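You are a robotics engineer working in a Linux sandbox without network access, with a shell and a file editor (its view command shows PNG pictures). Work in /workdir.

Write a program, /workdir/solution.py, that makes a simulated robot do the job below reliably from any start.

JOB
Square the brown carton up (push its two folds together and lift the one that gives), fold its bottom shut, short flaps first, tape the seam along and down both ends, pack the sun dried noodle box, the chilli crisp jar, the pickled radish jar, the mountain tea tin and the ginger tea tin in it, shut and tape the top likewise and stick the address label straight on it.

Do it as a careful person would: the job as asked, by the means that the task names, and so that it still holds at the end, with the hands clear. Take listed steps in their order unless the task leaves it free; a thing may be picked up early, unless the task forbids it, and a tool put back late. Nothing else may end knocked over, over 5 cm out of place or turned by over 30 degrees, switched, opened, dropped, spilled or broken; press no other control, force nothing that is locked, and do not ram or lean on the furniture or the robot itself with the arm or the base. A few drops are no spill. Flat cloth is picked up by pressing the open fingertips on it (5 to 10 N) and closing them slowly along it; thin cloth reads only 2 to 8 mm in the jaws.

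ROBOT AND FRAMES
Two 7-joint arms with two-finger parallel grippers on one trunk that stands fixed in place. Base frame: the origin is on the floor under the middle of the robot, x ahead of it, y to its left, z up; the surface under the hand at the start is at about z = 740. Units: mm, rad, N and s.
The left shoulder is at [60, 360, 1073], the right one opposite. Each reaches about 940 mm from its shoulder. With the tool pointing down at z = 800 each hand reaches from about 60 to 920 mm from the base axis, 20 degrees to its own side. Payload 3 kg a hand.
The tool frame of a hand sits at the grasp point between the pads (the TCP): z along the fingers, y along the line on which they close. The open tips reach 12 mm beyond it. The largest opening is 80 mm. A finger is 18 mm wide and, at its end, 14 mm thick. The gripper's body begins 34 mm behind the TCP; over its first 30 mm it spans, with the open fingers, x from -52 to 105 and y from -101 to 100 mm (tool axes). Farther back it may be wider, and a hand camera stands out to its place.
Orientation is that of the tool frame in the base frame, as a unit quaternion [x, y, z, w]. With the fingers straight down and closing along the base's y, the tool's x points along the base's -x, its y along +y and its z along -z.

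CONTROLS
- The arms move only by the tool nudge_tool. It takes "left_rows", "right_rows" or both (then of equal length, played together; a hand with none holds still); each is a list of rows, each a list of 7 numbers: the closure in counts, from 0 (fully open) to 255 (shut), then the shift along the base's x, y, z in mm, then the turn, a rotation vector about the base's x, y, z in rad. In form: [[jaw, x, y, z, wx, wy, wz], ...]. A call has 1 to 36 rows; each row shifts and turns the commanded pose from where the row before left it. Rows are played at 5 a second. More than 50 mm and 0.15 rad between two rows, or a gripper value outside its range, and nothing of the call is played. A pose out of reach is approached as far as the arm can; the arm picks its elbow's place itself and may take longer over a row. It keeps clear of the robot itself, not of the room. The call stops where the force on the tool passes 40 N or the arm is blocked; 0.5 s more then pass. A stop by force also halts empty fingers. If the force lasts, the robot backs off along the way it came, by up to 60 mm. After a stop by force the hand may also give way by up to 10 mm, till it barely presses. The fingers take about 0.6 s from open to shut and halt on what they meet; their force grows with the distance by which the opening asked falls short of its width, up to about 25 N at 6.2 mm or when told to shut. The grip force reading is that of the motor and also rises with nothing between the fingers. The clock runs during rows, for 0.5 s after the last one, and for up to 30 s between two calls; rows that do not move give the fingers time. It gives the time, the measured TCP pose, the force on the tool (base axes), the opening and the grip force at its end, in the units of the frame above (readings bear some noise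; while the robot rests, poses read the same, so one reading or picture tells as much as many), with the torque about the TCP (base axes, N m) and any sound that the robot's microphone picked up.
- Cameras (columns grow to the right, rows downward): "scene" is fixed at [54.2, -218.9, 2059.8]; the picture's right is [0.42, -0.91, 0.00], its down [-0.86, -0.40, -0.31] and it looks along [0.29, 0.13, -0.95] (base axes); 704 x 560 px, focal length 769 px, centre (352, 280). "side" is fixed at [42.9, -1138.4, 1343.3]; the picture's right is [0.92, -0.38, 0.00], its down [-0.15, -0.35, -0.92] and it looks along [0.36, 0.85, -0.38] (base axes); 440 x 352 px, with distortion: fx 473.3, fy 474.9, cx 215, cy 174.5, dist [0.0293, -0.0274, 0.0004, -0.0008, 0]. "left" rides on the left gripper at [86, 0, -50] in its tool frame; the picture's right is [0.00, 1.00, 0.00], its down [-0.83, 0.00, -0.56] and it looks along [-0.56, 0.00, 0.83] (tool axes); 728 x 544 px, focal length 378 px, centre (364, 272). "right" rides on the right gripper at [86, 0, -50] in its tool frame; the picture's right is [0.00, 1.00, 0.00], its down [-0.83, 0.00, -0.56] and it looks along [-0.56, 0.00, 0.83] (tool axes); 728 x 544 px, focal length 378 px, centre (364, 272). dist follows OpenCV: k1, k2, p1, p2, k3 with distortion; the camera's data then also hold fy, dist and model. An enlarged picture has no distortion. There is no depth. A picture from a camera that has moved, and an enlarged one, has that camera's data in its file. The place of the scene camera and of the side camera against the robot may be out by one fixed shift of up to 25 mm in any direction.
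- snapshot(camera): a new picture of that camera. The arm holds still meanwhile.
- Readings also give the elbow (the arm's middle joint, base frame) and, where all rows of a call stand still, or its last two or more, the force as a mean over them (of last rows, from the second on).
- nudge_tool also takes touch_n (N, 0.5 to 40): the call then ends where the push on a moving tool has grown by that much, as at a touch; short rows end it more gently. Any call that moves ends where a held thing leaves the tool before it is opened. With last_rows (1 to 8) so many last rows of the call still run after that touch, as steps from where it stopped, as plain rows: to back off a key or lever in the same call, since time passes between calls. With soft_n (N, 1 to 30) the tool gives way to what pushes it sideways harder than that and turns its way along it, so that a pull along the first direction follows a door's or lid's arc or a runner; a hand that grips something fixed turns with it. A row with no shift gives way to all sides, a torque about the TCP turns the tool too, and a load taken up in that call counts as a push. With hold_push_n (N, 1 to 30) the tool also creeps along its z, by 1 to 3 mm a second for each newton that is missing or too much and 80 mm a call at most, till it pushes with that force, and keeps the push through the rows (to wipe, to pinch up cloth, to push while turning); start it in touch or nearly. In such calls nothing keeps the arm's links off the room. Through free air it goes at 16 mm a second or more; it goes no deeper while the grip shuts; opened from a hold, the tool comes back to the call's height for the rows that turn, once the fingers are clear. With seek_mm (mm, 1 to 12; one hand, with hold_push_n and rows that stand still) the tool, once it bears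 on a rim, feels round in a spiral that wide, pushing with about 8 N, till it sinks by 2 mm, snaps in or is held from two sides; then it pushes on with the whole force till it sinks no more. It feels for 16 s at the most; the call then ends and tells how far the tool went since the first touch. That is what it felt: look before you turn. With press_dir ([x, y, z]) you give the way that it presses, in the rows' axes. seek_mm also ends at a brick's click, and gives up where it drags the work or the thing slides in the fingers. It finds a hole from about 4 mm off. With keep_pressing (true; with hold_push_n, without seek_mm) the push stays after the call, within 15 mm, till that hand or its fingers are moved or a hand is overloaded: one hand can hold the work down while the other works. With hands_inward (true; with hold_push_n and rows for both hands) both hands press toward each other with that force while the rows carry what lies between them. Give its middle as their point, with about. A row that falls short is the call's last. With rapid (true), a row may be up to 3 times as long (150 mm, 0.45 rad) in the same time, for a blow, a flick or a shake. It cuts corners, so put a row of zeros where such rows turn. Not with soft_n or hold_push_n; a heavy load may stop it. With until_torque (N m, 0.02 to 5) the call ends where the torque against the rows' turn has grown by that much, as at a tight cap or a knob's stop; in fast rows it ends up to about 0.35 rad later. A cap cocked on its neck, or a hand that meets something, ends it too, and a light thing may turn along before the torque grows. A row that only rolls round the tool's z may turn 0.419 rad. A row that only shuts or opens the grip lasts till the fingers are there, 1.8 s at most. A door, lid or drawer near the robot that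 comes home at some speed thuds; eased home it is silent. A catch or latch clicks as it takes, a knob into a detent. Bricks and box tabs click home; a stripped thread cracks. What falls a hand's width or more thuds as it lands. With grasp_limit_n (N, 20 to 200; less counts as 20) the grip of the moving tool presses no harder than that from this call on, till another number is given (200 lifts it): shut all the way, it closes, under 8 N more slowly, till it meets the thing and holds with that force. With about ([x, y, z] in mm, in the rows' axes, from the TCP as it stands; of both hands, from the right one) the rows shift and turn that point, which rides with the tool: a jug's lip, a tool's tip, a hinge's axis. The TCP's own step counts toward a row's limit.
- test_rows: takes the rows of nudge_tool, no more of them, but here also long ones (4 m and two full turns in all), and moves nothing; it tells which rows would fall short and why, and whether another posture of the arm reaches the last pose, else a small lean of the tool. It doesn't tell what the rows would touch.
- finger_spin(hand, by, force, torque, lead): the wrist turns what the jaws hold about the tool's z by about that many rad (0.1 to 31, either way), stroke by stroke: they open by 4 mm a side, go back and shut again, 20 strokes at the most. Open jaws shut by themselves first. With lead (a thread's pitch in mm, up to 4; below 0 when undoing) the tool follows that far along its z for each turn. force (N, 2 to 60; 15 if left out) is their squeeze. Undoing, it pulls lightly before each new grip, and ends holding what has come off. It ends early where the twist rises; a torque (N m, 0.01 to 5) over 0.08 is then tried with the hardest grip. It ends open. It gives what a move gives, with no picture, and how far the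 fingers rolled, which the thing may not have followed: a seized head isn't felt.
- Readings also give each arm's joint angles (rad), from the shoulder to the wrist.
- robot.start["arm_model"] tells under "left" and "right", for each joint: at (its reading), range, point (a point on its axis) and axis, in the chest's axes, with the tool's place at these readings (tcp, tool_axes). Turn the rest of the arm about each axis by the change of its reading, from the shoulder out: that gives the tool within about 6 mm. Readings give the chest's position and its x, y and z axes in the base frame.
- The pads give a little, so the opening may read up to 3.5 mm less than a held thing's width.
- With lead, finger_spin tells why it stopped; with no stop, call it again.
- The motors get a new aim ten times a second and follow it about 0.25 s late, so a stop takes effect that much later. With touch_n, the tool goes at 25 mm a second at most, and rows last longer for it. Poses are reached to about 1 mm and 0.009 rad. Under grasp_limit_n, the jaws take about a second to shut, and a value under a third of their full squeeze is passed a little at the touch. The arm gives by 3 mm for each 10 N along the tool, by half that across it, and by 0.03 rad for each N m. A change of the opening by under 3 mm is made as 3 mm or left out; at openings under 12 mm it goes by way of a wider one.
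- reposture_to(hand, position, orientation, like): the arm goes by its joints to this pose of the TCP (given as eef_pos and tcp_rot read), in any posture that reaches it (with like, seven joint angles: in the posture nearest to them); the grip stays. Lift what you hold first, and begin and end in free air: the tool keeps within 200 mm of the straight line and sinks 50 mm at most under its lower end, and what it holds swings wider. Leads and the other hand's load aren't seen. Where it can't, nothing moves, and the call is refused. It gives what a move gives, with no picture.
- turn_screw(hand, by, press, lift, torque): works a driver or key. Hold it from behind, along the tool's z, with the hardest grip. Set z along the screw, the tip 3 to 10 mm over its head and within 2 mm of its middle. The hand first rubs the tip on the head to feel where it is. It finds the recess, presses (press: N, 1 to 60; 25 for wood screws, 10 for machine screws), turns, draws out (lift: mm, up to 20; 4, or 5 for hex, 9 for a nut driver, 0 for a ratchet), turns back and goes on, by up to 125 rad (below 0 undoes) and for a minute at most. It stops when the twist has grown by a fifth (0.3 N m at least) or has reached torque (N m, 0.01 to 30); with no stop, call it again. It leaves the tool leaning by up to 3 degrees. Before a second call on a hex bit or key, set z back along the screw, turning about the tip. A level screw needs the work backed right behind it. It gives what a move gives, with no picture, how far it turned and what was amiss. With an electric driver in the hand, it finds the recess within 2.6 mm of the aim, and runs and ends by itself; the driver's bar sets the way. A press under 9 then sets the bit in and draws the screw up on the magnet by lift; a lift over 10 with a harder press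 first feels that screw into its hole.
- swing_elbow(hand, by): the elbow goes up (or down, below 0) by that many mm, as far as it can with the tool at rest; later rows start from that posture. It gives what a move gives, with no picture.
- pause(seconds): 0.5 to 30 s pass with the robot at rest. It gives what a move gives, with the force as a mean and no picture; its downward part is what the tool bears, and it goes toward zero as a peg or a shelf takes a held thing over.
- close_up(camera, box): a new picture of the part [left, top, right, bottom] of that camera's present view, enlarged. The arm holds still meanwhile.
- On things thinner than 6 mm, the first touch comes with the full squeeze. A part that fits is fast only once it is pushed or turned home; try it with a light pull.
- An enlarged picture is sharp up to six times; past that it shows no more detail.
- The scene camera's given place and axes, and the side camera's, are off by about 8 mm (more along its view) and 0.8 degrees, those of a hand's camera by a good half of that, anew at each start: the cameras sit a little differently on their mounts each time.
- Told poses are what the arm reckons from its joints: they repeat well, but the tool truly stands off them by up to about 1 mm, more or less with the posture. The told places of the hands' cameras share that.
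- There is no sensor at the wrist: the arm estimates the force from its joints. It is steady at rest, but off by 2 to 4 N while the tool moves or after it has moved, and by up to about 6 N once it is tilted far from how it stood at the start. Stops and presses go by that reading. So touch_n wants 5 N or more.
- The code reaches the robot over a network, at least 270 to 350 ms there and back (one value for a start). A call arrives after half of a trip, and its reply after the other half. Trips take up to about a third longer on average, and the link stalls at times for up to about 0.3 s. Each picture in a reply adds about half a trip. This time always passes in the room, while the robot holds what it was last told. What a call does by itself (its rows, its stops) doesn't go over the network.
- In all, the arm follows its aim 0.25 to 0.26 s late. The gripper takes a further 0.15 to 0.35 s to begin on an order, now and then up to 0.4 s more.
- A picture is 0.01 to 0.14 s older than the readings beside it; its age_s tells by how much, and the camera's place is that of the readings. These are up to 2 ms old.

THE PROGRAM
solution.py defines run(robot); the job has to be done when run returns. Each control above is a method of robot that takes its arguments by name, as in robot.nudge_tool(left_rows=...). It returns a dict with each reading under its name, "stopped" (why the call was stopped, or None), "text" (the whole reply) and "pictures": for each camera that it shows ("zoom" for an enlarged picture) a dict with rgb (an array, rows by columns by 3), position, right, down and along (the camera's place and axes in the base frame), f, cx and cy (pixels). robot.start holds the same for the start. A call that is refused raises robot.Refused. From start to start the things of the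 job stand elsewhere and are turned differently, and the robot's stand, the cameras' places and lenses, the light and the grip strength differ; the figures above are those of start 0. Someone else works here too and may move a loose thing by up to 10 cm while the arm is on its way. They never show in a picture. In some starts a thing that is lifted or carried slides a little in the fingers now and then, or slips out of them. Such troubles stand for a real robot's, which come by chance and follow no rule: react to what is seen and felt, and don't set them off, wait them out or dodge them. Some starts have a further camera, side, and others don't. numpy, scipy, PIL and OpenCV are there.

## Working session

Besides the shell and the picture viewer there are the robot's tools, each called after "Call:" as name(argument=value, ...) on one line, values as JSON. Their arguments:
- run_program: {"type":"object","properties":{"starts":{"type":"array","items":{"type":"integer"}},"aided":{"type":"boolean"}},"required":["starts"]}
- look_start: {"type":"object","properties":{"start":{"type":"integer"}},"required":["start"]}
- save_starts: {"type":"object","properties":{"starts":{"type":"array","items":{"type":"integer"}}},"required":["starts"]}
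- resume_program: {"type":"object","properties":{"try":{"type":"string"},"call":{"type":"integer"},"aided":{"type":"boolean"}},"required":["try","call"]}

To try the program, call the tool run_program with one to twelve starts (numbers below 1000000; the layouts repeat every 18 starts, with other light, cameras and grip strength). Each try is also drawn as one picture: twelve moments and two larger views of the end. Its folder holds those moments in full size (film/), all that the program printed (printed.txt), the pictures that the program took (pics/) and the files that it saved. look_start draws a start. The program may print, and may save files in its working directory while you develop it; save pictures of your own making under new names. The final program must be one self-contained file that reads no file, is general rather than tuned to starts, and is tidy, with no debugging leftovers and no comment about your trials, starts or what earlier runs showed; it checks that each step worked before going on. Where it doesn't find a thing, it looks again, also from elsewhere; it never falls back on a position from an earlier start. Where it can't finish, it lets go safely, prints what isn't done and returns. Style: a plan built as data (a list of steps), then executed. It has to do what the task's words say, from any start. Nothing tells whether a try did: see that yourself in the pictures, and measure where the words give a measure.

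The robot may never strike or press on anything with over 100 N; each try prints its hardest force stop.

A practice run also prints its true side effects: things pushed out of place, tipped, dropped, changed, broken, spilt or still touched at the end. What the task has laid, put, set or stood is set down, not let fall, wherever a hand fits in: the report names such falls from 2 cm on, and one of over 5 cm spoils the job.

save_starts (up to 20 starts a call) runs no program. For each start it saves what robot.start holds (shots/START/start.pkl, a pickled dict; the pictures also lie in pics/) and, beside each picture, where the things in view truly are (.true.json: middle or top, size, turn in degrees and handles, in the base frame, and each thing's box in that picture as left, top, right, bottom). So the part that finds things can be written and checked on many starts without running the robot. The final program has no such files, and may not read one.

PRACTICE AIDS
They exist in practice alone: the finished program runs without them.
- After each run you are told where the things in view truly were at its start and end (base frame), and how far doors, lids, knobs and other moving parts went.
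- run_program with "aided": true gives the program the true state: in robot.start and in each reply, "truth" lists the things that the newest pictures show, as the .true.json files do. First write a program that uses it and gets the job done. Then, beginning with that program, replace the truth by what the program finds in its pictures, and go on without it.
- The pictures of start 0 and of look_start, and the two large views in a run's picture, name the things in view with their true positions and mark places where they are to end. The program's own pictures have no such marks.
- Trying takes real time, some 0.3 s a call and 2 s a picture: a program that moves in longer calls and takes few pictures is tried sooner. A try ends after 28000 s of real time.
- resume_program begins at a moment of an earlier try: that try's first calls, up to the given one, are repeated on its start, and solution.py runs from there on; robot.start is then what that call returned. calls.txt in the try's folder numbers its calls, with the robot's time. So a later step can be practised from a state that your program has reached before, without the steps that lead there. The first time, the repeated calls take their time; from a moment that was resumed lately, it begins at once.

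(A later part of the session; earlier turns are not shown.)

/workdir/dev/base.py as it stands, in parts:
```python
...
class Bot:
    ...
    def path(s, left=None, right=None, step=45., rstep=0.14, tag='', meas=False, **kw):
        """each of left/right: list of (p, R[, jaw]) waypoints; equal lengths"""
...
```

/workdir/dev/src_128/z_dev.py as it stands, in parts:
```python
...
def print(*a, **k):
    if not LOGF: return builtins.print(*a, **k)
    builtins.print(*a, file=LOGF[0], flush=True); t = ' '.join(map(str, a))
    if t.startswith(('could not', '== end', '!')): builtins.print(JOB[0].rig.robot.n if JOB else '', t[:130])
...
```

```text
truly, at the start (base frame, mm): brown carton middle [565.0, -150.0, 742.0], turned -90.0 degrees; sun dried noodle box middle [730.0, -110.0, 760.0], turned -90.0 degrees; brown carton inside top [523.0, -150.0, 813.0], turned -90.0 degrees; chilli crisp jar middle [495.0, 115.0, 772.0], turned -81.0 degrees; pickled radish jar middle [449.0, 25.0, 772.0], turned 164.0 degrees; mountain tea tin middle [408.0, 99.0, 774.0], turned 171.0 degrees; ginger tea tin middle [581.0, 39.0, 774.0], turned 17.0 degrees; address label middle [673.0, 48.0, 815.0], turned -90.0 degrees; label feeder middle [706.0, 48.0, 777.0], turned -90.0 degrees; brown carton back bottom flap middle [481.0, -290.0, 751.0], turned to 0.0 degrees (shut 90.0, open 0.0); brown carton back wall middle [565.0, -290.0, 751.0], turned to 178.0 degrees (shut 90.0, open 0.0); brown carton front bottom flap middle [481.0, -150.0, 742.0], turned to 0.0 degrees (shut 90.0, open 0.0); brown carton left bottom flap middle [485.0, -120.0, 748.0], turned to 0.0 degrees (shut 90.0, open 0.0); brown carton right bottom flap middle [485.0, -320.0, 744.0], turned to -0.0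 degrees (shut 90.0, open 0.0); brown carton left wall middle [565.0, -120.0, 748.0], turned to 2.0 degrees (shut 90.0, open 0.0); brown carton right wall middle [565.0, -320.0, 744.0], turned to 2.0 degrees (shut 90.0, open 0.0)
truly, at the end (base frame, mm): brown carton middle [499.0, -275.0, 790.0], turned -127.0 degrees; sun dried noodle box middle [438.0, -228.0, 763.0], turned -37.0 degrees; brown carton inside top [441.0, -232.0, 748.0], turned -127.0 degrees; chilli crisp jar middle [437.0, -289.0, 779.0], turned -58.0 degrees; pickled radish jar middle [385.0, -250.0, 779.0], turned 65.0 degrees; mountain tea tin middle [496.0, -212.0, 781.0], turned 144.0 degrees; ginger tea tin middle [444.0, -172.0, 781.0], turned -36.0 degrees; address label middle [469.0, -254.0, 840.0], turned 144.0 degrees; brown carton right top flap middle [403.0, -285.0, 834.0], turned to 89.9 degrees (shut 90.0, open 0.0)
truly, parts that move: brown carton back bottom flap turns from 90 (shut) to 0 (open) degrees: 0 at the start, -1.8 to 90.3 on the way, 90 at the end; brown carton back wall turns from 90 (shut) to 0 (open) degrees: 178 at the start, 45.1 to 178 on the way, 89.4 at the end; brown carton front bottom flap turns from 90 (shut) to 0 (open) degrees: 0 at the start, -0.1 to 90.3 on the way, 90 at the end; brown carton left bottom flap turns from 90 (shut) to 0 (open) degrees: 0 at the start, 0 to 110.8 on the way, 89.7 at the end; brown carton right bottom flap turns from 90 (shut) to 0 (open) degrees: -0 at the start, -0 to 113.3 on the way, 89.7 at the end; brown carton left wall turns from 90 (shut) to 0 (open) degrees: 2 at the start, 2 to 134.9 on the way, 90.6 at the end; brown carton right wall turns from 90 (shut) to 0 (open) degrees: 2 at the start, 2 to 134.9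 on the way, 90.6 at the end; brown carton back top flap turns from 90 (shut) to 0 (open) degrees: 0 at the start, -128.3 to 90.3 on the way, 90.2 at the end

start 218: the program ran to its end; ended at 2167 s after 904 calls; force stops 0; side effects: none; picture: runs/128_start218/film.png
truly, at the start (base frame, mm): sun dried noodle box middle [626.0, -190.0, 760.0], turned -88.0 degrees; brown carton inside top [374.0, -232.0, 813.0], turned -81.0 degrees; chilli crisp jar middle [331.0, -36.0, 772.0], turned -12.0 degrees; pickled radish jar middle [318.0, 46.0, 772.0], turned -145.0 degrees; mountain tea tin middle [403.0, 46.0, 774.0], turned -154.0 degrees; ginger tea tin middle [467.0, -37.0, 774.0], turned -97.0 degrees; address label middle [578.0, -2.0, 815.0], turned -93.0 degrees; brown carton back wall middle [437.0, -364.0, 751.0], turned to 178.0 degrees (shut 90.0, open 0.0); brown carton back bottom flap middle [354.0, -377.0, 751.0], turned to 0.0 degrees (shut 90.0, open 0.0); brown carton right wall middle [442.0, -394.0, 744.0], turned to 2.0 degrees (shut 90.0, open 0.0); brown carton right bottom flap middle [363.0, -406.0, 744.0], turned to -0.0 degrees (shut 90.0, open 0.0); brown carton back top flap middle [520.0, -352.0, 751.0], turned to 0.0 degrees (shut 90.0, open 0.0); label feeder middle [611.0, -4.0, 777.0], turned -93.0 degrees; brown carton front bottom flap middle [333.0, -239.0, 742.0], turned to 0.0 degrees (shut 90.0, open 0.0); brown carton left wall middle [411.0, -196.0, 748.0], turned to 2.0 degrees (shut 90.0, open 0.0); brown carton left bottom flap middle [332.0, -208.0, 748.0], turned to 0.0 degrees (shut 90.0, open 0.0)
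truly, at the end (base frame, mm): brown carton middle [491.0, -215.0, 790.0], turned -91.0 degrees; sun dried noodle box middle [420.0, -214.0, 763.0], turned -1.0 degrees; brown carton inside top [419.0, -214.0, 748.0], turned -91.0 degrees; chilli crisp jar middle [451.0, -263.0, 779.0], turned 46.0 degrees; pickled radish jar middle [384.0, -262.0, 779.0], turned 153.0 degrees; mountain tea tin middle [454.0, -165.0, 781.0], turned -89.0 degrees; ginger tea tin middle [391.0, -163.0, 781.0], turned -91.0 degrees; address label middle [453.0, -212.0, 840.0], turned -1.0 degrees; brown carton right top flap middle [419.0, -280.0, 834.0], turned to 89.9 degrees (shut 90.0, open 0.0)
truly, parts that move: brown carton back wall turns from 90 (shut) to 0 (open) degrees: 178 at the start, 45 to 178 on the way, 89.4 at the end; brown carton back bottom flap turns from 90 (shut) to 0 (open) degrees: 0 at the start, -2 to 90.3 on the way, 90 at the end; brown carton right wall turns from 90 (shut) to 0 (open) degrees: 2 at the start, 2 to 135 on the way, 90.6 at the end; brown carton right bottom flap turns from 90 (shut) to 0 (open) degrees: -0 at the start, -0 to 113.2 on the way, 89.7 at the end; brown carton back top flap turns from 90 (shut) to 0 (open) degrees: 0 at the start, -128.3 to 90.3 on the way, 90.2 at the end; brown carton front bottom flap turns from 90 (shut) to 0 (open) degrees: 0 at the start, 0 to 90.3 on the way, 90 at the end; brown carton left wall turns from 90 (shut) to 0 (open) degrees: 2 at the start, 2 to 135 on the way, 90.6 at the end; brown carton left bottom flap turns from 90 (shut) to 0 (open) degrees: 0 at the start, 0 to 111.1 on the way, 89.7 at the end

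start 219: the program ran to its end; ended at 2198 s after 940 calls; force stops 0; side effects: none; picture: runs/128_start219/film.png
truly, at the start (base frame, mm): sun dried noodle box middle [680.0, -68.0, 760.0], turned -90.0 degrees; brown carton inside top [457.0, -114.0, 813.0], turned -66.0 degrees; chilli crisp jar middle [430.0, 178.0, 772.0], turned 123.0 degrees; pickled radish jar middle [360.0, -23.0, 772.0], turned -60.0 degrees; mountain tea tin middle [528.0, 86.0, 774.0], turned -168.0 degrees; ginger tea tin middle [404.0, 58.0, 774.0], turned 87.0 degrees; address label middle [638.0, 90.0, 815.0], turned -87.0 degrees; label feeder middle [671.0, 92.0, 777.0], turned -87.0 degrees; brown carton back wall middle [552.0, -224.0, 751.0], turned to 178.0 degrees (shut 90.0, open 0.0); brown carton back top flap middle [629.0, -190.0, 751.0], turned to 0.0 degrees (shut 90.0, open 0.0); carton leaflet middle [824.0, -200.0, 873.0], turned -90.0 degrees; brown carton back bottom flap middle [476.0, -259.0, 751.0], turned to 0.0 degrees (shut 90.0, open 0.0); brown carton right bottom flap middle [492.0, -284.0, 744.0], turned to -0.0 degrees (shut 90.0, open 0.0); red tape gun middle [527.0, -414.0, 769.0], turned -2.0 degrees; brown carton left top flap middle [556.0, -37.0, 748.0], turned to 0.0 degrees (shut 90.0, open 0.0); brown carton front top flap middle [572.0, -62.0, 742.0], turned to 0.0 degrees (shut 90.0, open 0.0)
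truly, at the end (base frame, mm): brown carton middle [491.0, -218.0, 790.0], turned -99.0 degrees; sun dried noodle box middle [418.0, -203.0, 763.0], turned 171.0 degrees; brown carton inside top [420.0, -206.0, 748.0], turned -99.0 degrees; chilli crisp jar middle [442.0, -259.0, 779.0], turned 54.0 degrees; pickled radish jar middle [379.0, -250.0, 779.0], turned -68.0 degrees; mountain tea tin middle [458.0, -164.0, 781.0], turned 171.0 degrees; ginger tea tin middle [394.0, -153.0, 781.0], turned 80.0 degrees; address label middle [455.0, -208.0, 840.0], turned -9.0 degrees; brown carton right top flap middle [409.0, -271.0, 834.0], turned to 89.9 degrees (shut 90.0, open 0.0)
truly, parts that move: brown carton back wall turns from 90 (shut) to 0 (open) degrees: 178 at the start, 45 to 178 on the way, 89.4 at the end; brown carton back top flap turns from 90 (shut) to 0 (open) degrees: 0 at the start, -128.6 to 90.4 on the way, 90.2 at the end; brown carton back bottom flap turns from 90 (shut) to 0 (open) degrees: 0 at the start, -1.7 to 90.3 on the way, 90 at the end; brown carton right bottom flap turns from 90 (shut) to 0 (open) degrees: -0 at the start, -0 to 111.8 on the way, 89.7 at the end; brown carton left top flap turns from 90 (shut) to 0 (open) degrees: 0 at the start, -139.9 to 103 on the way, 89.9 at the end; brown carton front top flap turns from 90 (shut) to 0 (open) degrees: 0 at the start, -129.9 to 90.2 on the way, 90.1 at the end; brown carton left bottom flap turns from 90 (shut) to 0 (open) degrees: 0 at the start, 0 to 112.2 on the way, 89.7 at the end; brown carton front bottom flap turns from 90 (shut) to 0 (open) degrees: 0 at the start, 0 to 90.3 on the way, 90 at the end

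start 220: the program ran to its end; ended at 2227 s after 952 calls; force stops 0; side effects: none; picture: runs/128_start220/film.png
truly, at the start (base frame, mm): sun dried noodle box middle [628.0, -54.0, 760.0], turned -91.0 degrees; brown carton inside top [369.0, -118.0, 813.0], turned -100.0 degrees; chilli crisp jar middle [488.0, 75.0, 772.0], turned 105.0 degrees; pickled radish jar middle [291.0, 139.0, 772.0], turned -105.0 degrees; mountain tea tin middle [332.0, 52.0, 774.0], turned 162.0 degrees; ginger tea tin middle [406.0, 42.0, 774.0], turned 166.0 degrees; address label middle [636.0, 86.0, 815.0], turned -90.0 degrees; label feeder middle [669.0, 86.0, 777.0], turned -90.0 degrees; brown carton back top flap middle [469.0, -278.0, 751.0], turned to 0.0 degrees (shut 90.0, open 0.0); carton leaflet middle [774.0, -200.0, 873.0], turned -90.0 degrees; brown carton front top flap middle [493.0, -140.0, 742.0], turned to 0.0 degrees (shut 90.0, open 0.0); brown carton left top flap middle [495.0, -110.0, 748.0], turned to 0.0 degrees (shut 90.0, open 0.0); brown carton back wall middle [387.0, -263.0, 751.0], turned to 178.0 degrees (shut 90.0, open 0.0); brown carton left wall middle [416.0, -96.0, 748.0], turned to 2.0 degrees (shut 90.0, open 0.0); red tape gun middle [449.0, -443.0, 769.0], turned -3.0 degrees; brown carton back bottom flap middle [304.0, -249.0, 751.0], turned to 0.0 degrees (shut 90.0, open 0.0)
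truly, at the end (base frame, mm): brown carton middle [491.0, -204.0, 790.0], turned -91.0 degrees; sun dried noodle box middle [420.0, -199.0, 763.0], turned 178.0 degrees; brown carton inside top [419.0, -202.0, 748.0], turned -91.0 degrees; chilli crisp jar middle [453.0, -251.0, 779.0], turned -167.0 degrees; pickled radish jar middle [386.0, -250.0, 779.0], turned 13.0 degrees; mountain tea tin middle [450.0, -155.0, 781.0], turned 179.0 degrees; ginger tea tin middle [388.0, -151.0, 781.0], turned 89.0 degrees; address label middle [451.0, -201.0, 840.0], turned 179.0 degrees; red tape gun middle [452.0, -443.0, 769.0], turned -1.0 degrees
truly, parts that move: brown carton back top flap turns from 90 (shut) to 0 (open) degrees: 0 at the start, -129.4 to 90.4 on the way, 90.2 at the end; brown carton front top flap turns from 90 (shut) to 0 (open) degrees: 0 at the start, -130 to 90.3 on the way, 90.2 at the end; brown carton left top flap turns from 90 (shut) to 0 (open) degrees: 0 at the start, -139.5 to 103.5 on the way, 89.9 at the end; brown carton back wall turns from 90 (shut) to 0 (open) degrees: 178 at the start, 45 to 178 on the way, 89.4 at the end; brown carton left wall turns from 90 (shut) to 0 (open) degrees: 2 at the start, 2 to 135 on the way, 90.6 at the end; brown carton back bottom flap turns from 90 (shut) to 0 (open) degrees: 0 at the start, -2 to 90.3 on the way, 90 at the end; brown carton front bottom flap turns from 90 (shut) to 0 (open) degrees: 0 at the start, -0.7 to 90.3 on the way, 90 at the end; brown carton left bottom flap turns from 90 (shut) to 0 (open) degrees: 0 at the start, 0 to 111.4 on the way, 89.7 at the end

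start 221: the program ran to its end; ended at 2418 s after 1000 calls; force stops 1, the hardest at 40 N; side effects: none; picture: runs/128_start221/film.png
truly, at the start (base frame, mm): brown carton middle [373.0, -52.0, 742.0], turned -95.0 degrees; sun dried noodle box middle [575.0, -41.0, 760.0], turned -90.0 degrees; brown carton inside top [331.0, -49.0, 813.0], turned -95.0 degrees; chilli crisp jar middle [266.0, 169.0, 772.0], turned -97.0 degrees; pickled radish jar middle [388.0, 135.0, 772.0], turned 89.0 degrees; mountain tea tin middle [471.0, 215.0, 774.0], turned -105.0 degrees; ginger tea tin middle [470.0, 92.0, 774.0], turned -84.0 degrees; address label middle [541.0, 139.0, 815.0], turned -90.0 degrees; carton leaflet middle [716.0, -167.0, 873.0], turned -91.0 degrees; label feeder middle [574.0, 138.0, 777.0], turned -90.0 degrees; brown carton back top flap middle [445.0, -198.0, 751.0], turned to 0.0 degrees (shut 90.0, open 0.0); brown carton front top flap middle [457.0, -59.0, 742.0], turned to 0.0 degrees (shut 90.0, open 0.0); brown carton left top flap middle [455.0, -29.0, 748.0], turned to 0.0 degrees (shut 90.0, open 0.0); brown carton back wall middle [361.0, -191.0, 751.0], turned to 178.0 degrees (shut 90.0, open 0.0); brown carton left wall middle [376.0, -22.0, 748.0], turned to 2.0 degrees (shut 90.0, open 0.0); red tape gun middle [404.0, -365.0, 769.0], turned 4.0 degrees
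truly, at the end (base frame, mm): brown carton middle [448.0, -168.0, 790.0], turned -97.0 degrees; sun dried noodle box middle [379.0, -156.0, 763.0], turned -7.0 degrees; brown carton inside top [377.0, -159.0, 748.0], turned -97.0 degrees; chilli crisp jar middle [401.0, -211.0, 779.0], turned -75.0 degrees; pickled radish jar middle [339.0, -201.0, 779.0], turned -68.0 degrees; mountain tea tin middle [414.0, -115.0, 781.0], turned -97.0 degrees; ginger tea tin middle [348.0, -106.0, 781.0], turned -97.0 degrees; address label middle [410.0, -163.0, 840.0], turned -7.0 degrees
truly, parts that move: brown carton back top flap turns from 90 (shut) to 0 (open) degrees: 0 at the start, -130.5 to 90.4 on the way, 90.2 at the end; brown carton front top flap turns from 90 (shut) to 0 (open) degrees: 0 at the start, -129 to 90.3 on the way, 90.2 at the end; brown carton left top flap turns from 90 (shut) to 0 (open) degrees: 0 at the start, -138.7 to 103.4 on the way, 89.9 at the end; brown carton back wall turns from 90 (shut) to 0 (open) degrees: 178 at the start, 45.2 to 178 on the way, 89.4 at the end; brown carton left wall turns from 90 (shut) to 0 (open) degrees: 2 at the start, 2 to 134.8 on the way, 90.5 at the end; brown carton back bottom flap turns from 90 (shut) to 0 (open) degrees: 0 at the start, -2 to 90.3 on the way, 90 at the end; brown carton left bottom flap turns from 90 (shut) to 0 (open) degrees: 0 at the start, 0 to 110.1 on the way, 89.7 at the end; brown carton front bottom flap turns from 90 (shut) to 0 (open) degrees: 0 at the start, -1 to 90.4 on the way, 90 at the end
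could not square the carton up: stopped in row 2 (left hand): the force on the tool passed its limit at 40 N (the readings are from after the stop); the commanded pose is now the measured one

start 222: the program ran to its end; ended at 2284 s after 1008 calls; force stops 0; side effects: none; picture: runs/128_start222/film.png
truly, at the start (base frame, mm): sun dried noodle box middle [630.0, -60.0, 760.0], turned -90.0 degrees; brown carton inside top [428.0, -128.0, 813.0], turned -70.0 degrees; chilli crisp jar middle [330.0, 44.0, 772.0], turned 72.0 degrees; pickled radish jar middle [370.0, 162.0, 772.0], turned 112.0 degrees; mountain tea tin middle [488.0, 137.0, 774.0], turned -91.0 degrees; ginger tea tin middle [418.0, 46.0, 774.0], turned -45.0 degrees; address label middle [619.0, 108.0, 815.0], turned -92.0 degrees; label feeder middle [652.0, 107.0, 777.0], turned -92.0 degrees; brown carton back wall middle [516.0, -244.0, 751.0], turned to 178.0 degrees (shut 90.0, open 0.0); brown carton back bottom flap middle [437.0, -273.0, 751.0], turned to 0.0 degrees (shut 90.0, open 0.0); brown carton right bottom flap middle [451.0, -300.0, 744.0], turned to -0.0 degrees (shut 90.0, open 0.0); brown carton back top flap middle [594.0, -216.0, 751.0], turned to 0.0 degrees (shut 90.0, open 0.0); red tape gun middle [469.0, -430.0, 769.0], turned 8.0 degrees; brown carton right top flap middle [601.0, -245.0, 744.0], turned to -0.0 degrees (shut 90.0, open 0.0); brown carton front bottom flap middle [389.0, -142.0, 742.0], turned to 0.0 degrees (shut 90.0, open 0.0); brown carton left wall middle [457.0, -85.0, 748.0], turned to 2.0 degrees (shut 90.0, open 0.0)
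truly, at the end (base frame, mm): brown carton middle [492.0, -206.0, 790.0], turned -91.0 degrees; sun dried noodle box middle [420.0, -202.0, 763.0], turned -2.0 degrees; brown carton inside top [420.0, -205.0, 748.0], turned -91.0 degrees; chilli crisp jar middle [451.0, -253.0, 779.0], turned 9.0 degrees; pickled radish jar middle [388.0, -250.0, 779.0], turned 139.0 degrees; mountain tea tin middle [452.0, -156.0, 781.0], turned -2.0 degrees; ginger tea tin middle [390.0, -155.0, 781.0], turned -1.0 degrees; address label middle [459.0, -206.0, 840.0], turned 178.0 degrees
truly, parts that move: brown carton back wall turns from 90 (shut) to 0 (open) degrees: 178 at the start, 45 to 178 on the way, 88.8 at the end; brown carton back bottom flap turns from 90 (shut) to 0 (open) degrees: 0 at the start, -2 to 90.3 on the way, 90 at the end; brown carton right bottom flap turns from 90 (shut) to 0 (open) degrees: -0 at the start, -0 to 112.7 on the way, 89.7 at the end; brown carton back top flap turns from 90 (shut) to 0 (open) degrees: 0 at the start, -129.5 to 90.4 on the way, 90.2 at the end; brown carton right top flap turns from 90 (shut) to 0 (open) degrees: -0 at the start, -136.4 to 104.2 on the way, 89.9 at the end; brown carton front bottom flap turns from 90 (shut) to 0 (open) degrees: 0 at the start, -0.2 to 90.4 on the way, 90 at the end; brown carton left wall turns from 90 (shut) to 0 (open) degrees: 2 at the start, 2 to 135 on the way, 91.2 at the end; brown carton left top flap turns from 90 (shut) to 0 (open) degrees: 0 at the start, -144.6 to 102.9 on the way, 89.9 at the end
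could not put the goods aside: stopped in row 3 (left hand): the held thing left the tool; the commanded pose is now the measured one
could not put the noodle box aside: stopped in row 5 (right hand): the held thing left the tool; the commanded pose is now the measured one

start 223: the program ran to its end; ended at 2149 s after 913 calls; force stops 0; side effects: none; picture: runs/128_start223/film.png
truly, at the start (base frame, mm): brown carton middle [445.0, -65.0, 742.0], turned -99.0 degrees; sun dried noodle box middle [677.0, -15.0, 760.0], turned -88.0 degrees; brown carton inside top [404.0, -59.0, 813.0], turned -99.0 degrees; chilli crisp jar middle [351.0, 136.0, 772.0], turned -46.0 degrees; pickled radish jar middle [465.0, 120.0, 772.0], turned 9.0 degrees; mountain tea tin middle [454.0, 197.0, 774.0], turned -118.0 degrees; ginger tea tin middle [541.0, 117.0, 774.0], turned -58.0 degrees; address label middle [612.0, 131.0, 815.0], turned -92.0 degrees; label feeder middle [645.0, 130.0, 777.0], turned -92.0 degrees; brown carton back top flap middle [506.0, -217.0, 751.0], turned to 0.0 degrees (shut 90.0, open 0.0); brown carton back wall middle [423.0, -203.0, 751.0], turned to 178.0 degrees (shut 90.0, open 0.0); brown carton front top flap middle [528.0, -78.0, 742.0], turned to 0.0 degrees (shut 90.0, open 0.0); red tape gun middle [498.0, -395.0, 769.0], turned 4.0 degrees; carton leaflet middle [815.0, -158.0, 873.0], turned -90.0 degrees; brown carton left top flap middle [529.0, -48.0, 748.0], turned to 0.0 degrees (shut 90.0, open 0.0); brown carton left wall middle [450.0, -35.0, 748.0], turned to 2.0 degrees (shut 90.0, open 0.0)
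truly, at the end (base frame, mm): brown carton middle [468.0, -181.0, 790.0], turned -109.0 degrees; sun dried noodle box middle [400.0, -155.0, 763.0], turned 160.0 degrees; brown carton inside top [400.0, -157.0, 748.0], turned -109.0 degrees; chilli crisp jar middle [413.0, -213.0, 779.0], turned -66.0 degrees; pickled radish jar middle [353.0, -189.0, 779.0], turned 19.0 degrees; mountain tea tin middle [447.0, -120.0, 781.0], turned -110.0 degrees; ginger tea tin middle [388.0, -99.0, 781.0], turned -110.0 degrees; address label middle [434.0, -168.0, 840.0], turned 160.0 degrees
truly, parts that move: brown carton back top flap turns from 90 (shut) to 0 (open) degrees: 0 at the start, -130.1 to 90.3 on the way, 90.2 at the end; brown carton back wall turns from 90 (shut) to 0 (open) degrees: 178 at the start, 45.1 to 178 on the way, 87.7 at the end; brown carton front top flap turns from 90 (shut) to 0 (open) degrees: 0 at the start, -130.4 to 90.3 on the way, 90.2 at the end; brown carton left top flap turns from 90 (shut) to 0 (open) degrees: 0 at the start, -140 to 102.6 on the way, 89.9 at the end; brown carton left wall turns from 90 (shut) to 0 (open) degrees: 2 at the start, 2 to 134.9 on the way, 92.3 at the end; brown carton back bottom flap turns from 90 (shut) to 0 (open) degrees: 0 at the start, -1.8 to 90.2 on the way, 90 at the end; brown carton front bottom flap turns from 90 (shut) to 0 (open) degrees: 0 at the start, -0.4 to 90.3 on the way, 90 at the end; brown carton left bottom flap turns from 90 (shut) to 0 (open) degrees: 0 at the start, 0 to 111 on the way, 89.7 at the end

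start 224: the program ran to its end; ended at 2558 s after 1078 calls; force stops 0; side effects: none; picture: runs/128_start224/film.png
truly, at the start (base frame, mm): brown carton middle [466.0, -103.0, 742.0], turned -94.0 degrees; sun dried noodle box middle [680.0, -60.0, 760.0], turned -90.0 degrees; brown carton inside top [424.0, -100.0, 813.0], turned -94.0 degrees; chilli crisp jar middle [358.0, 48.0, 772.0], turned -55.0 degrees; pickled radish jar middle [435.0, 47.0, 772.0], turned -86.0 degrees; mountain tea tin middle [383.0, 152.0, 774.0], turned -170.0 degrees; ginger tea tin middle [469.0, 133.0, 774.0], turned -137.0 degrees; address label middle [625.0, 102.0, 815.0], turned -93.0 degrees; label feeder middle [658.0, 101.0, 777.0], turned -93.0 degrees; brown carton back wall middle [456.0, -242.0, 751.0], turned to 178.0 degrees (shut 90.0, open 0.0); brown carton back top flap middle [540.0, -248.0, 751.0], turned to 0.0 degrees (shut 90.0, open 0.0); brown carton left wall middle [468.0, -72.0, 748.0], turned to 2.0 degrees (shut 90.0, open 0.0); brown carton front top flap middle [549.0, -108.0, 742.0], turned to 0.0 degrees (shut 90.0, open 0.0); brown carton left top flap middle [548.0, -78.0, 748.0], turned to 0.0 degrees (shut 90.0, open 0.0); brown carton right wall middle [454.0, -272.0, 744.0], turned to 2.0 degrees (shut 90.0, open 0.0); brown carton right top flap middle [534.0, -278.0, 744.0], turned to -0.0 degrees (shut 90.0, open 0.0)
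truly, at the end (base frame, mm): brown carton middle [465.0, -187.0, 790.0], turned -113.0 degrees; sun dried noodle box middle [399.0, -159.0, 764.0], turned 156.0 degrees; brown carton inside top [399.0, -158.0, 748.0], turned -113.0 degrees; chilli crisp jar middle [410.0, -220.0, 779.0], turned 102.0 degrees; pickled radish jar middle [348.0, -196.0, 779.0], turned -105.0 degrees; mountain tea tin middle [446.0, -130.0, 781.0], turned 157.0 degrees; ginger tea tin middle [386.0, -103.0, 781.0], turned -113.0 degrees; address label middle [625.0, 102.0, 815.0], turned -93.0 degrees; red tape gun middle [394.0, -493.0, 767.0], turned 168.0 degrees
truly, parts that move: brown carton back wall turns from 90 (shut) to 0 (open) degrees: 178 at the start, 45 to 178 on the way, 90.5 at the end; brown carton back top flap turns from 90 (shut) to 0 (open) degrees: 0 at the start, -129 to 89.7 on the way, 35.1 at the end; brown carton left wall turns from 90 (shut) to 0 (open) degrees: 2 at the start, 2 to 135 on the way, 89.5 at the end; brown carton front top flap turns from 90 (shut) to 0 (open) degrees: 0 at the start, -129.1 to 89.6 on the way, 35.9 at the end; brown carton left top flap turns from 90 (shut) to 0 (open) degrees: 0 at the start, -140 to 103.8 on the way, 85.7 at the end; brown carton right wall turns from 90 (shut) to 0 (open) degrees: 2 at the start, 2 to 135 on the way, 89.5 at the end; brown carton right top flap turns from 90 (shut) to 0 (open) degrees: -0 at the start, -139.9 to 103.2 on the way, 85.6 at the end; brown carton left bottom flap turns from 90 (shut) to 0 (open) degrees: 0 at the start, 0 to 112.8 on the way, 89.7 at the end
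could not tape the top: no rip was heard
could not tape the top: the gun is not to be seen
could not tape the top: the gun is not to be seen
could not tape the top: the gun is not to be seen
could not tape the top: the gun is not to be seen
could not tape the top: the gun is not to be seen
not done: tape the top; peel the label off; stick it on the lid; press it down; take the hands away

start 225: the program ran to its end; ended at 2107 s after 890 calls; force stops 0; side effects: none; picture: runs/128_start225/film.png
truly, at the start (base frame, mm): sun dried noodle box middle [683.0, -73.0, 760.0], turned -94.0 degrees; brown carton inside top [448.0, -135.0, 813.0], turned -86.0 degrees; chilli crisp jar middle [424.0, 100.0, 772.0], turned 54.0 degrees; pickled radish jar middle [342.0, 143.0, 772.0], turned -86.0 degrees; mountain tea tin middle [522.0, 133.0, 774.0], turned 115.0 degrees; ginger tea tin middle [531.0, 22.0, 774.0], turned -75.0 degrees; address label middle [625.0, 107.0, 815.0], turned -87.0 degrees; label feeder middle [658.0, 109.0, 777.0], turned -87.0 degrees; brown carton back wall middle [499.0, -272.0, 751.0], turned to 178.0 degrees (shut 90.0, open 0.0); brown carton back bottom flap middle [415.0, -277.0, 751.0], turned to 0.0 degrees (shut 90.0, open 0.0); brown carton right wall middle [501.0, -302.0, 744.0], turned to 2.0 degrees (shut 90.0, open 0.0); brown carton right bottom flap middle [421.0, -307.0, 744.0], turned to -0.0 degrees (shut 90.0, open 0.0); brown carton back top flap middle [582.0, -267.0, 751.0], turned to 0.0 degrees (shut 90.0, open 0.0); brown carton front bottom flap middle [406.0, -137.0, 742.0], turned to 0.0 degrees (shut 90.0, open 0.0); brown carton left wall middle [488.0, -102.0, 748.0], turned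 to 2.0 degrees (shut 90.0, open 0.0); brown carton left bottom flap middle [408.0, -107.0, 748.0], turned to 0.0 degrees (shut 90.0, open 0.0)
truly, at the end (base frame, mm): brown carton middle [490.0, -203.0, 790.0], turned -92.0 degrees; sun dried noodle box middle [418.0, -199.0, 763.0], turned -3.0 degrees; brown carton inside top [419.0, -200.0, 748.0], turned -92.0 degrees; chilli crisp jar middle [448.0, -250.0, 779.0], turned 117.0 degrees; pickled radish jar middle [385.0, -248.0, 779.0], turned -59.0 degrees; mountain tea tin middle [450.0, -153.0, 781.0], turned 89.0 degrees; ginger tea tin middle [388.0, -150.0, 781.0], turned -93.0 degrees; address label middle [454.0, -201.0, 840.0], turned 178.0 degrees
truly, parts that move: brown carton back wall turns from 90 (shut) to 0 (open) degrees: 178 at the start, 45 to 178 on the way, 89.3 at the end; brown carton back bottom flap turns from 90 (shut) to 0 (open) degrees: 0 at the start, -1.7 to 90.2 on the way, 90 at the end; brown carton right wall turns from 90 (shut) to 0 (open) degrees: 2 at the start, 2 to 135 on the way, 90.7 at the end; brown carton right bottom flap turns from 90 (shut) to 0 (open) degrees: -0 at the start, -0 to 112.3 on the way, 89.7 at the end; brown carton back top flap turns from 90 (shut) to 0 (open) degrees: 0 at the start, -130.8 to 90.3 on the way, 90.2 at the end; brown carton front bottom flap turns from 90 (shut) to 0 (open) degrees: 0 at the start, -1.3 to 90.4 on the way, 90 at the end; brown carton left wall turns from 90 (shut) to 0 (open) degrees: 2 at the start, 2 to 135 on the way, 90.7 at the end; brown carton left bottom flap turns from 90 (shut) to 0 (open) degrees: 0 at the start, 0 to 112.8 on the way, 89.7 at the end
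```

```bash
cd /workdir; cmp solution.py runs/128_start225/solution.py && echo same_as_run; timeout 40 python3 dev/ends.py 128 197 216 217 218 219 220 221 222 223 225; cp pics/m1.png pics/ends128.png; python3 -c "
from PIL import Image
import glob,os
W=Image.new('RGB',(728*4,544*2))
for r,s in enumerate((215,224)):
    fs=sorted(glob.glob(f'runs/128_start{s}/pics/*.png'),key=lambda f:int(os.path.basename(f).split('_')[0]))[-4:]
    for k,f in enumerate(fs): W.paste(Image.open(f),(728*k,544*r))
    print(fs)
W.resize((2038,762)).save('pics/fgun.png')
"; sed -n 105,150p src/g_job.py; sed -n 204,290p src/g_job.py; sed -n 419,475p src/h_steps.py
```

```text
same_as_run
['runs/128_start215/pics/572_right.png', 'runs/128_start215/pics/578_right.png', 'runs/128_start215/pics/581_right.png', 'runs/128_start215/pics/585_right.png']
['runs/128_start224/pics/1130_left.png', 'runs/128_start224/pics/1135_right.png', 'runs/128_start224/pics/1140_left.png', 'runs/128_start224/pics/1146_right.png']
        try:
            self.rig.perform([moves for moves in looks if gap(self.rig.boxes(), sweep(moves)) > 25], ())
        except OutOfReach:
            return []
        return [self.snap(hand)]

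    def look_round(self, target, bearing=50, range_=430):
        """A view of the target from each hand. Things that have been moved meanwhile are noted."""
        views = [view for hand in HANDS for view in self.look(hand, [
            look_pose(target, -SIDE[hand] * (bearing + aside), elevation, range_)
            for elevation in (56, 68) for aside in (0, -15, 15, -30, 30)])]
        for name in [name for name in GOODS + ('gun', 'label') if name in self.at]:
            self.track(views, name, 30)
        return views

    def seek(self, views, name, frame, size):
        """Seeks a thing before the leaflet and apart from the things that are known."""
        def allowed(points):
            before = apply(np.linalg.inv(self.at['leaflet']), points)
            free = (before[..., 0] < -15) | (np.abs(before[..., 1]) > 225)
            for other in set(self.at) & {'gun', *GOODS} - {name}:
                apart = 200 if other == 'gun' and name in GOODS[1:] else 42
                free &= np.linalg.norm(points[..., :2] - self.at[other][:2, 3], axis=-1) > apart
            return free
        return find(self.eyes, views, name, frame, size, allowed)

    def track(self, views, name, least=0, sure=0.6):
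        """Notes where the thing is now, if that is at least so far from its last place. False if it isn't seen.
        At a new place it takes a support of `sure` to count as seen."""
        sight = self.seek(views, name, self.at[name], 2 * [140 + 1.3 * np.abs(KINDS[name].parts[0][:, :2]).max()])
        moved = distance(sight.pose, self.at[name])
        seen = sight.support > (0.3 if moved < 20 else sure)
        if seen and moved >= least:
            self.note(name, sight.pose)
        return seen

    def see(self, name):
        """Looks at a thing from both hands, and from elsewhere till they show it."""
        views = []
        for bearing in (50, 20, 80):
            views += self.look_round(self.at[name][:3, 3], bearing, 430 if name in ('flat', 'gun') else 330)
            if (self.track(views[-2:], name) or self.track(views, name, sure=0.4)
                    or any(self.track([view], name, sure=0.5) for view in views[-2:])):
                return self.at[name]
        raise Trouble('the %s is not to be seen' % name)


    # ------------------------------------------------------------ choosing places for the carton

    def ease(self, tasks, carton, floor, enough):
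        """The score of the hardest of the tasks with the carton at that pose."""
        things, loads = dict(self.rig.things), self.rig.loads
        score = enough
        if any(distance(pose, carton) < 20 for pose in self.barred):
            return -1
        for task in tasks:
            self.rig.things['carton'], self.rig.loads = carton_boxes(carton, task.flaps), task.loads
            score = min(score, (gap(self.rig.boxes(task.touching + WORK), filling(self.rig.things['carton'])) - 2) / 40)
            if score > floor:
                score = min(score, self.rig.choose(task.variants(carton), task.touching, floor, score)[0])
            if score <= floor:
                break
        self.rig.things, self.rig.loads = things, loads
        return score

    def station(self, tasks, near, later=()):
        """A pose on the table, not far from the given one, at which the tasks are easy, if possible the later ones too."""
        poses = [stand(x, y, yaw, near[2, 3]) for x in range(380, 800, 20) for y in range(-360, 60, 25)
                 for yaw in np.arange(-52.5, 50, 7.5)]
        poses = [pose for pose in poses if self.inset(apply(pose, [(-72, 0, 0), (0, 104, 0), (0, -104, 0)])) > 8]
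        poses.sort(key=lambda pose: distance(pose, near))
        for wanted, candidates, floor in [([*later, *tasks], poses[:200], 0.13)] * bool(later) + [(tasks, poses[::2], 0)]:
            best = floor, None
            for count, pose in enumerate(candidates):
                if best[1] is not None and best[0] >= 0.24 - 0.0006 * count:
                    break
                score = self.ease(wanted, pose, best[0], 0.24)
                best = (score, pose) if score > best[0] else best
            if best[1] is not None:
                return best[1]
        raise OutOfReach('there is no place for the carton where the arms can work on it')

    def stage(self, tasks, near, least=0, harder=()):
        """Brings the standing carton to where the tasks are easy, unless they score over `least` where it is."""
        for limit in (least, least / 2, 0):
            if self.ease(tasks, self.carton, limit, 0.15) > limit:
                return
            if max(self.flaps) > -25:
                continue
            carried = Task(lambda goal: carries(self.carton, goal), self.flaps)
            goal = self.station(tasks + [carried], stand(*near, self.carton[2, 3]), harder)
            self.bring(self.rig.prepare(carried.variants(goal))[1], goal, self.flaps)

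    def do(self, task):
        try:
            self.rig.perform(task.variants(self.carton), task.touching)
        except OutOfReach:
            self.barred.append(self.carton)
            raise

    # ------------------------------------------------------------ letting go

    def put_back(self):
        self.rig.perform([self.held.way_back], tuple(self.rig.things))
        self.held, self.rig.loads = None, {}

    def withdraw(self):
        """Takes the hands off the work, whatever they were doing."""
        rig = self.rig
        if self.held:
            hand, name, way_back = self.held
            rig.nudge(go(hand, rig.aim[hand], wait=1))
            if rig.jaws[hand] or rig.width(hand) < 15:
                self.note(name, shift(*(rig.aim[hand] - strokes(way_back)[hand][0])[:2, 3]) @ self.at[name])
                self.held, rig.loads = None, {}
        for hand in HANDS:
            here = rig.aim[hand]
            if not (self.held and hand == self.held.hand) and rig.jaws[hand] == 0 and rig.width(hand) > 1:
                rig.nudge(go(hand, (here, rig.width(hand) + 10), squeeze=FIRM))
                rig.nudge(go(hand, here @ shift(z=-40), step=10, slack=40))
        for hand in HANDS[::-1] * 2:
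            try:
                rig.park(hand)
            except Trouble:
                continue
        if self.held:
            self.put_back()

    def review(self):
        """Looks what a failed step has done to the carton."""
        if self.carton is not None:
            self.see_carton(self.flaps, [self.carton] + self.bound)

def settle_gun(rig):
    """Bobs the hand till the gun's handle darkens the camera, and then grips it hard."""
    here = rig.aim['right']
    for share in (0.6, 0.55, 0.5, 0.45):
        if (rig.robot.snapshot(camera='right')['pictures']['right']['rgb'][:150].mean(2) < 25).mean() > share:
            return rig.nudge(go('right', here, squeeze=FIRM, wait=1, width=HANDLE))
        rig.nudge(go('right', *[shift(z=-49) @ here, here] * 4, step=50))
    raise Trouble('the gun does not settle in the hand')


def tape(job, seam):
    rig = job.rig
    if job.seams == seam and max(job.flaps[2:]) < -75:
        return
    work_free(job, 'gun', ('carton',))
    try:
        job.stage(taping(job, 10), EASY_TAPING, 0.1, taping(job))
    except OutOfReach:
        work_free(job, 'gun')
        raise
    (lean,), moves = job.approach('gun', take_gun, [(lean,) for lean in LEANS], ('table',))
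    rig.play(moves[:3])
    rig.loads, job.held = TAPE.loads, Held('right', 'gun', put_gun(job.homes.setdefault(seam, job.at['gun']), lean))
    rig.play(moves[3:])
    settle_gun(rig)
    job.do(TAPE)
    job.seams = seam
    job.put_back()
    confirm(job, SHUT)


def tip(job):
    def options(carton):
        places = [place for place in (carton, carton @ shift(40)) if can_lie(job, place)]
        return [(lying_at(place), leans) for place in places for leans in ((0, 0), (-20, 3))]

    def variants(carton):
        return [tip_over(carton, *option) for option in options(carton)]

    if is_standing(job.carton):
        job.stage([Task(variants, job.flaps)], EASY_TIPPING, 0.08)
        index, moves = job.rig.prepare(variants(job.carton))
        job.bring(moves, options(job.carton)[index][0])


SLOTS = dict(zip(GOODS, [(0, 0, -30), (32, -49, -42), (-32, -49, -42), (32, 49, -42), (-32, 49, -42)]))


def slot(carton, name):
    """The destination of one of the goods in the carton. The jaws close along the seam."""
    goals = [carton @ shift(*SLOTS[name]) @ turn(Z, yaw) for yaw in (0, 180)]
    return goals, TABLE + 135, 5 * np.sign(SLOTS[name][1]) * carton[:2, 1]


def stand_upright(job):
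    def packing(name):
```

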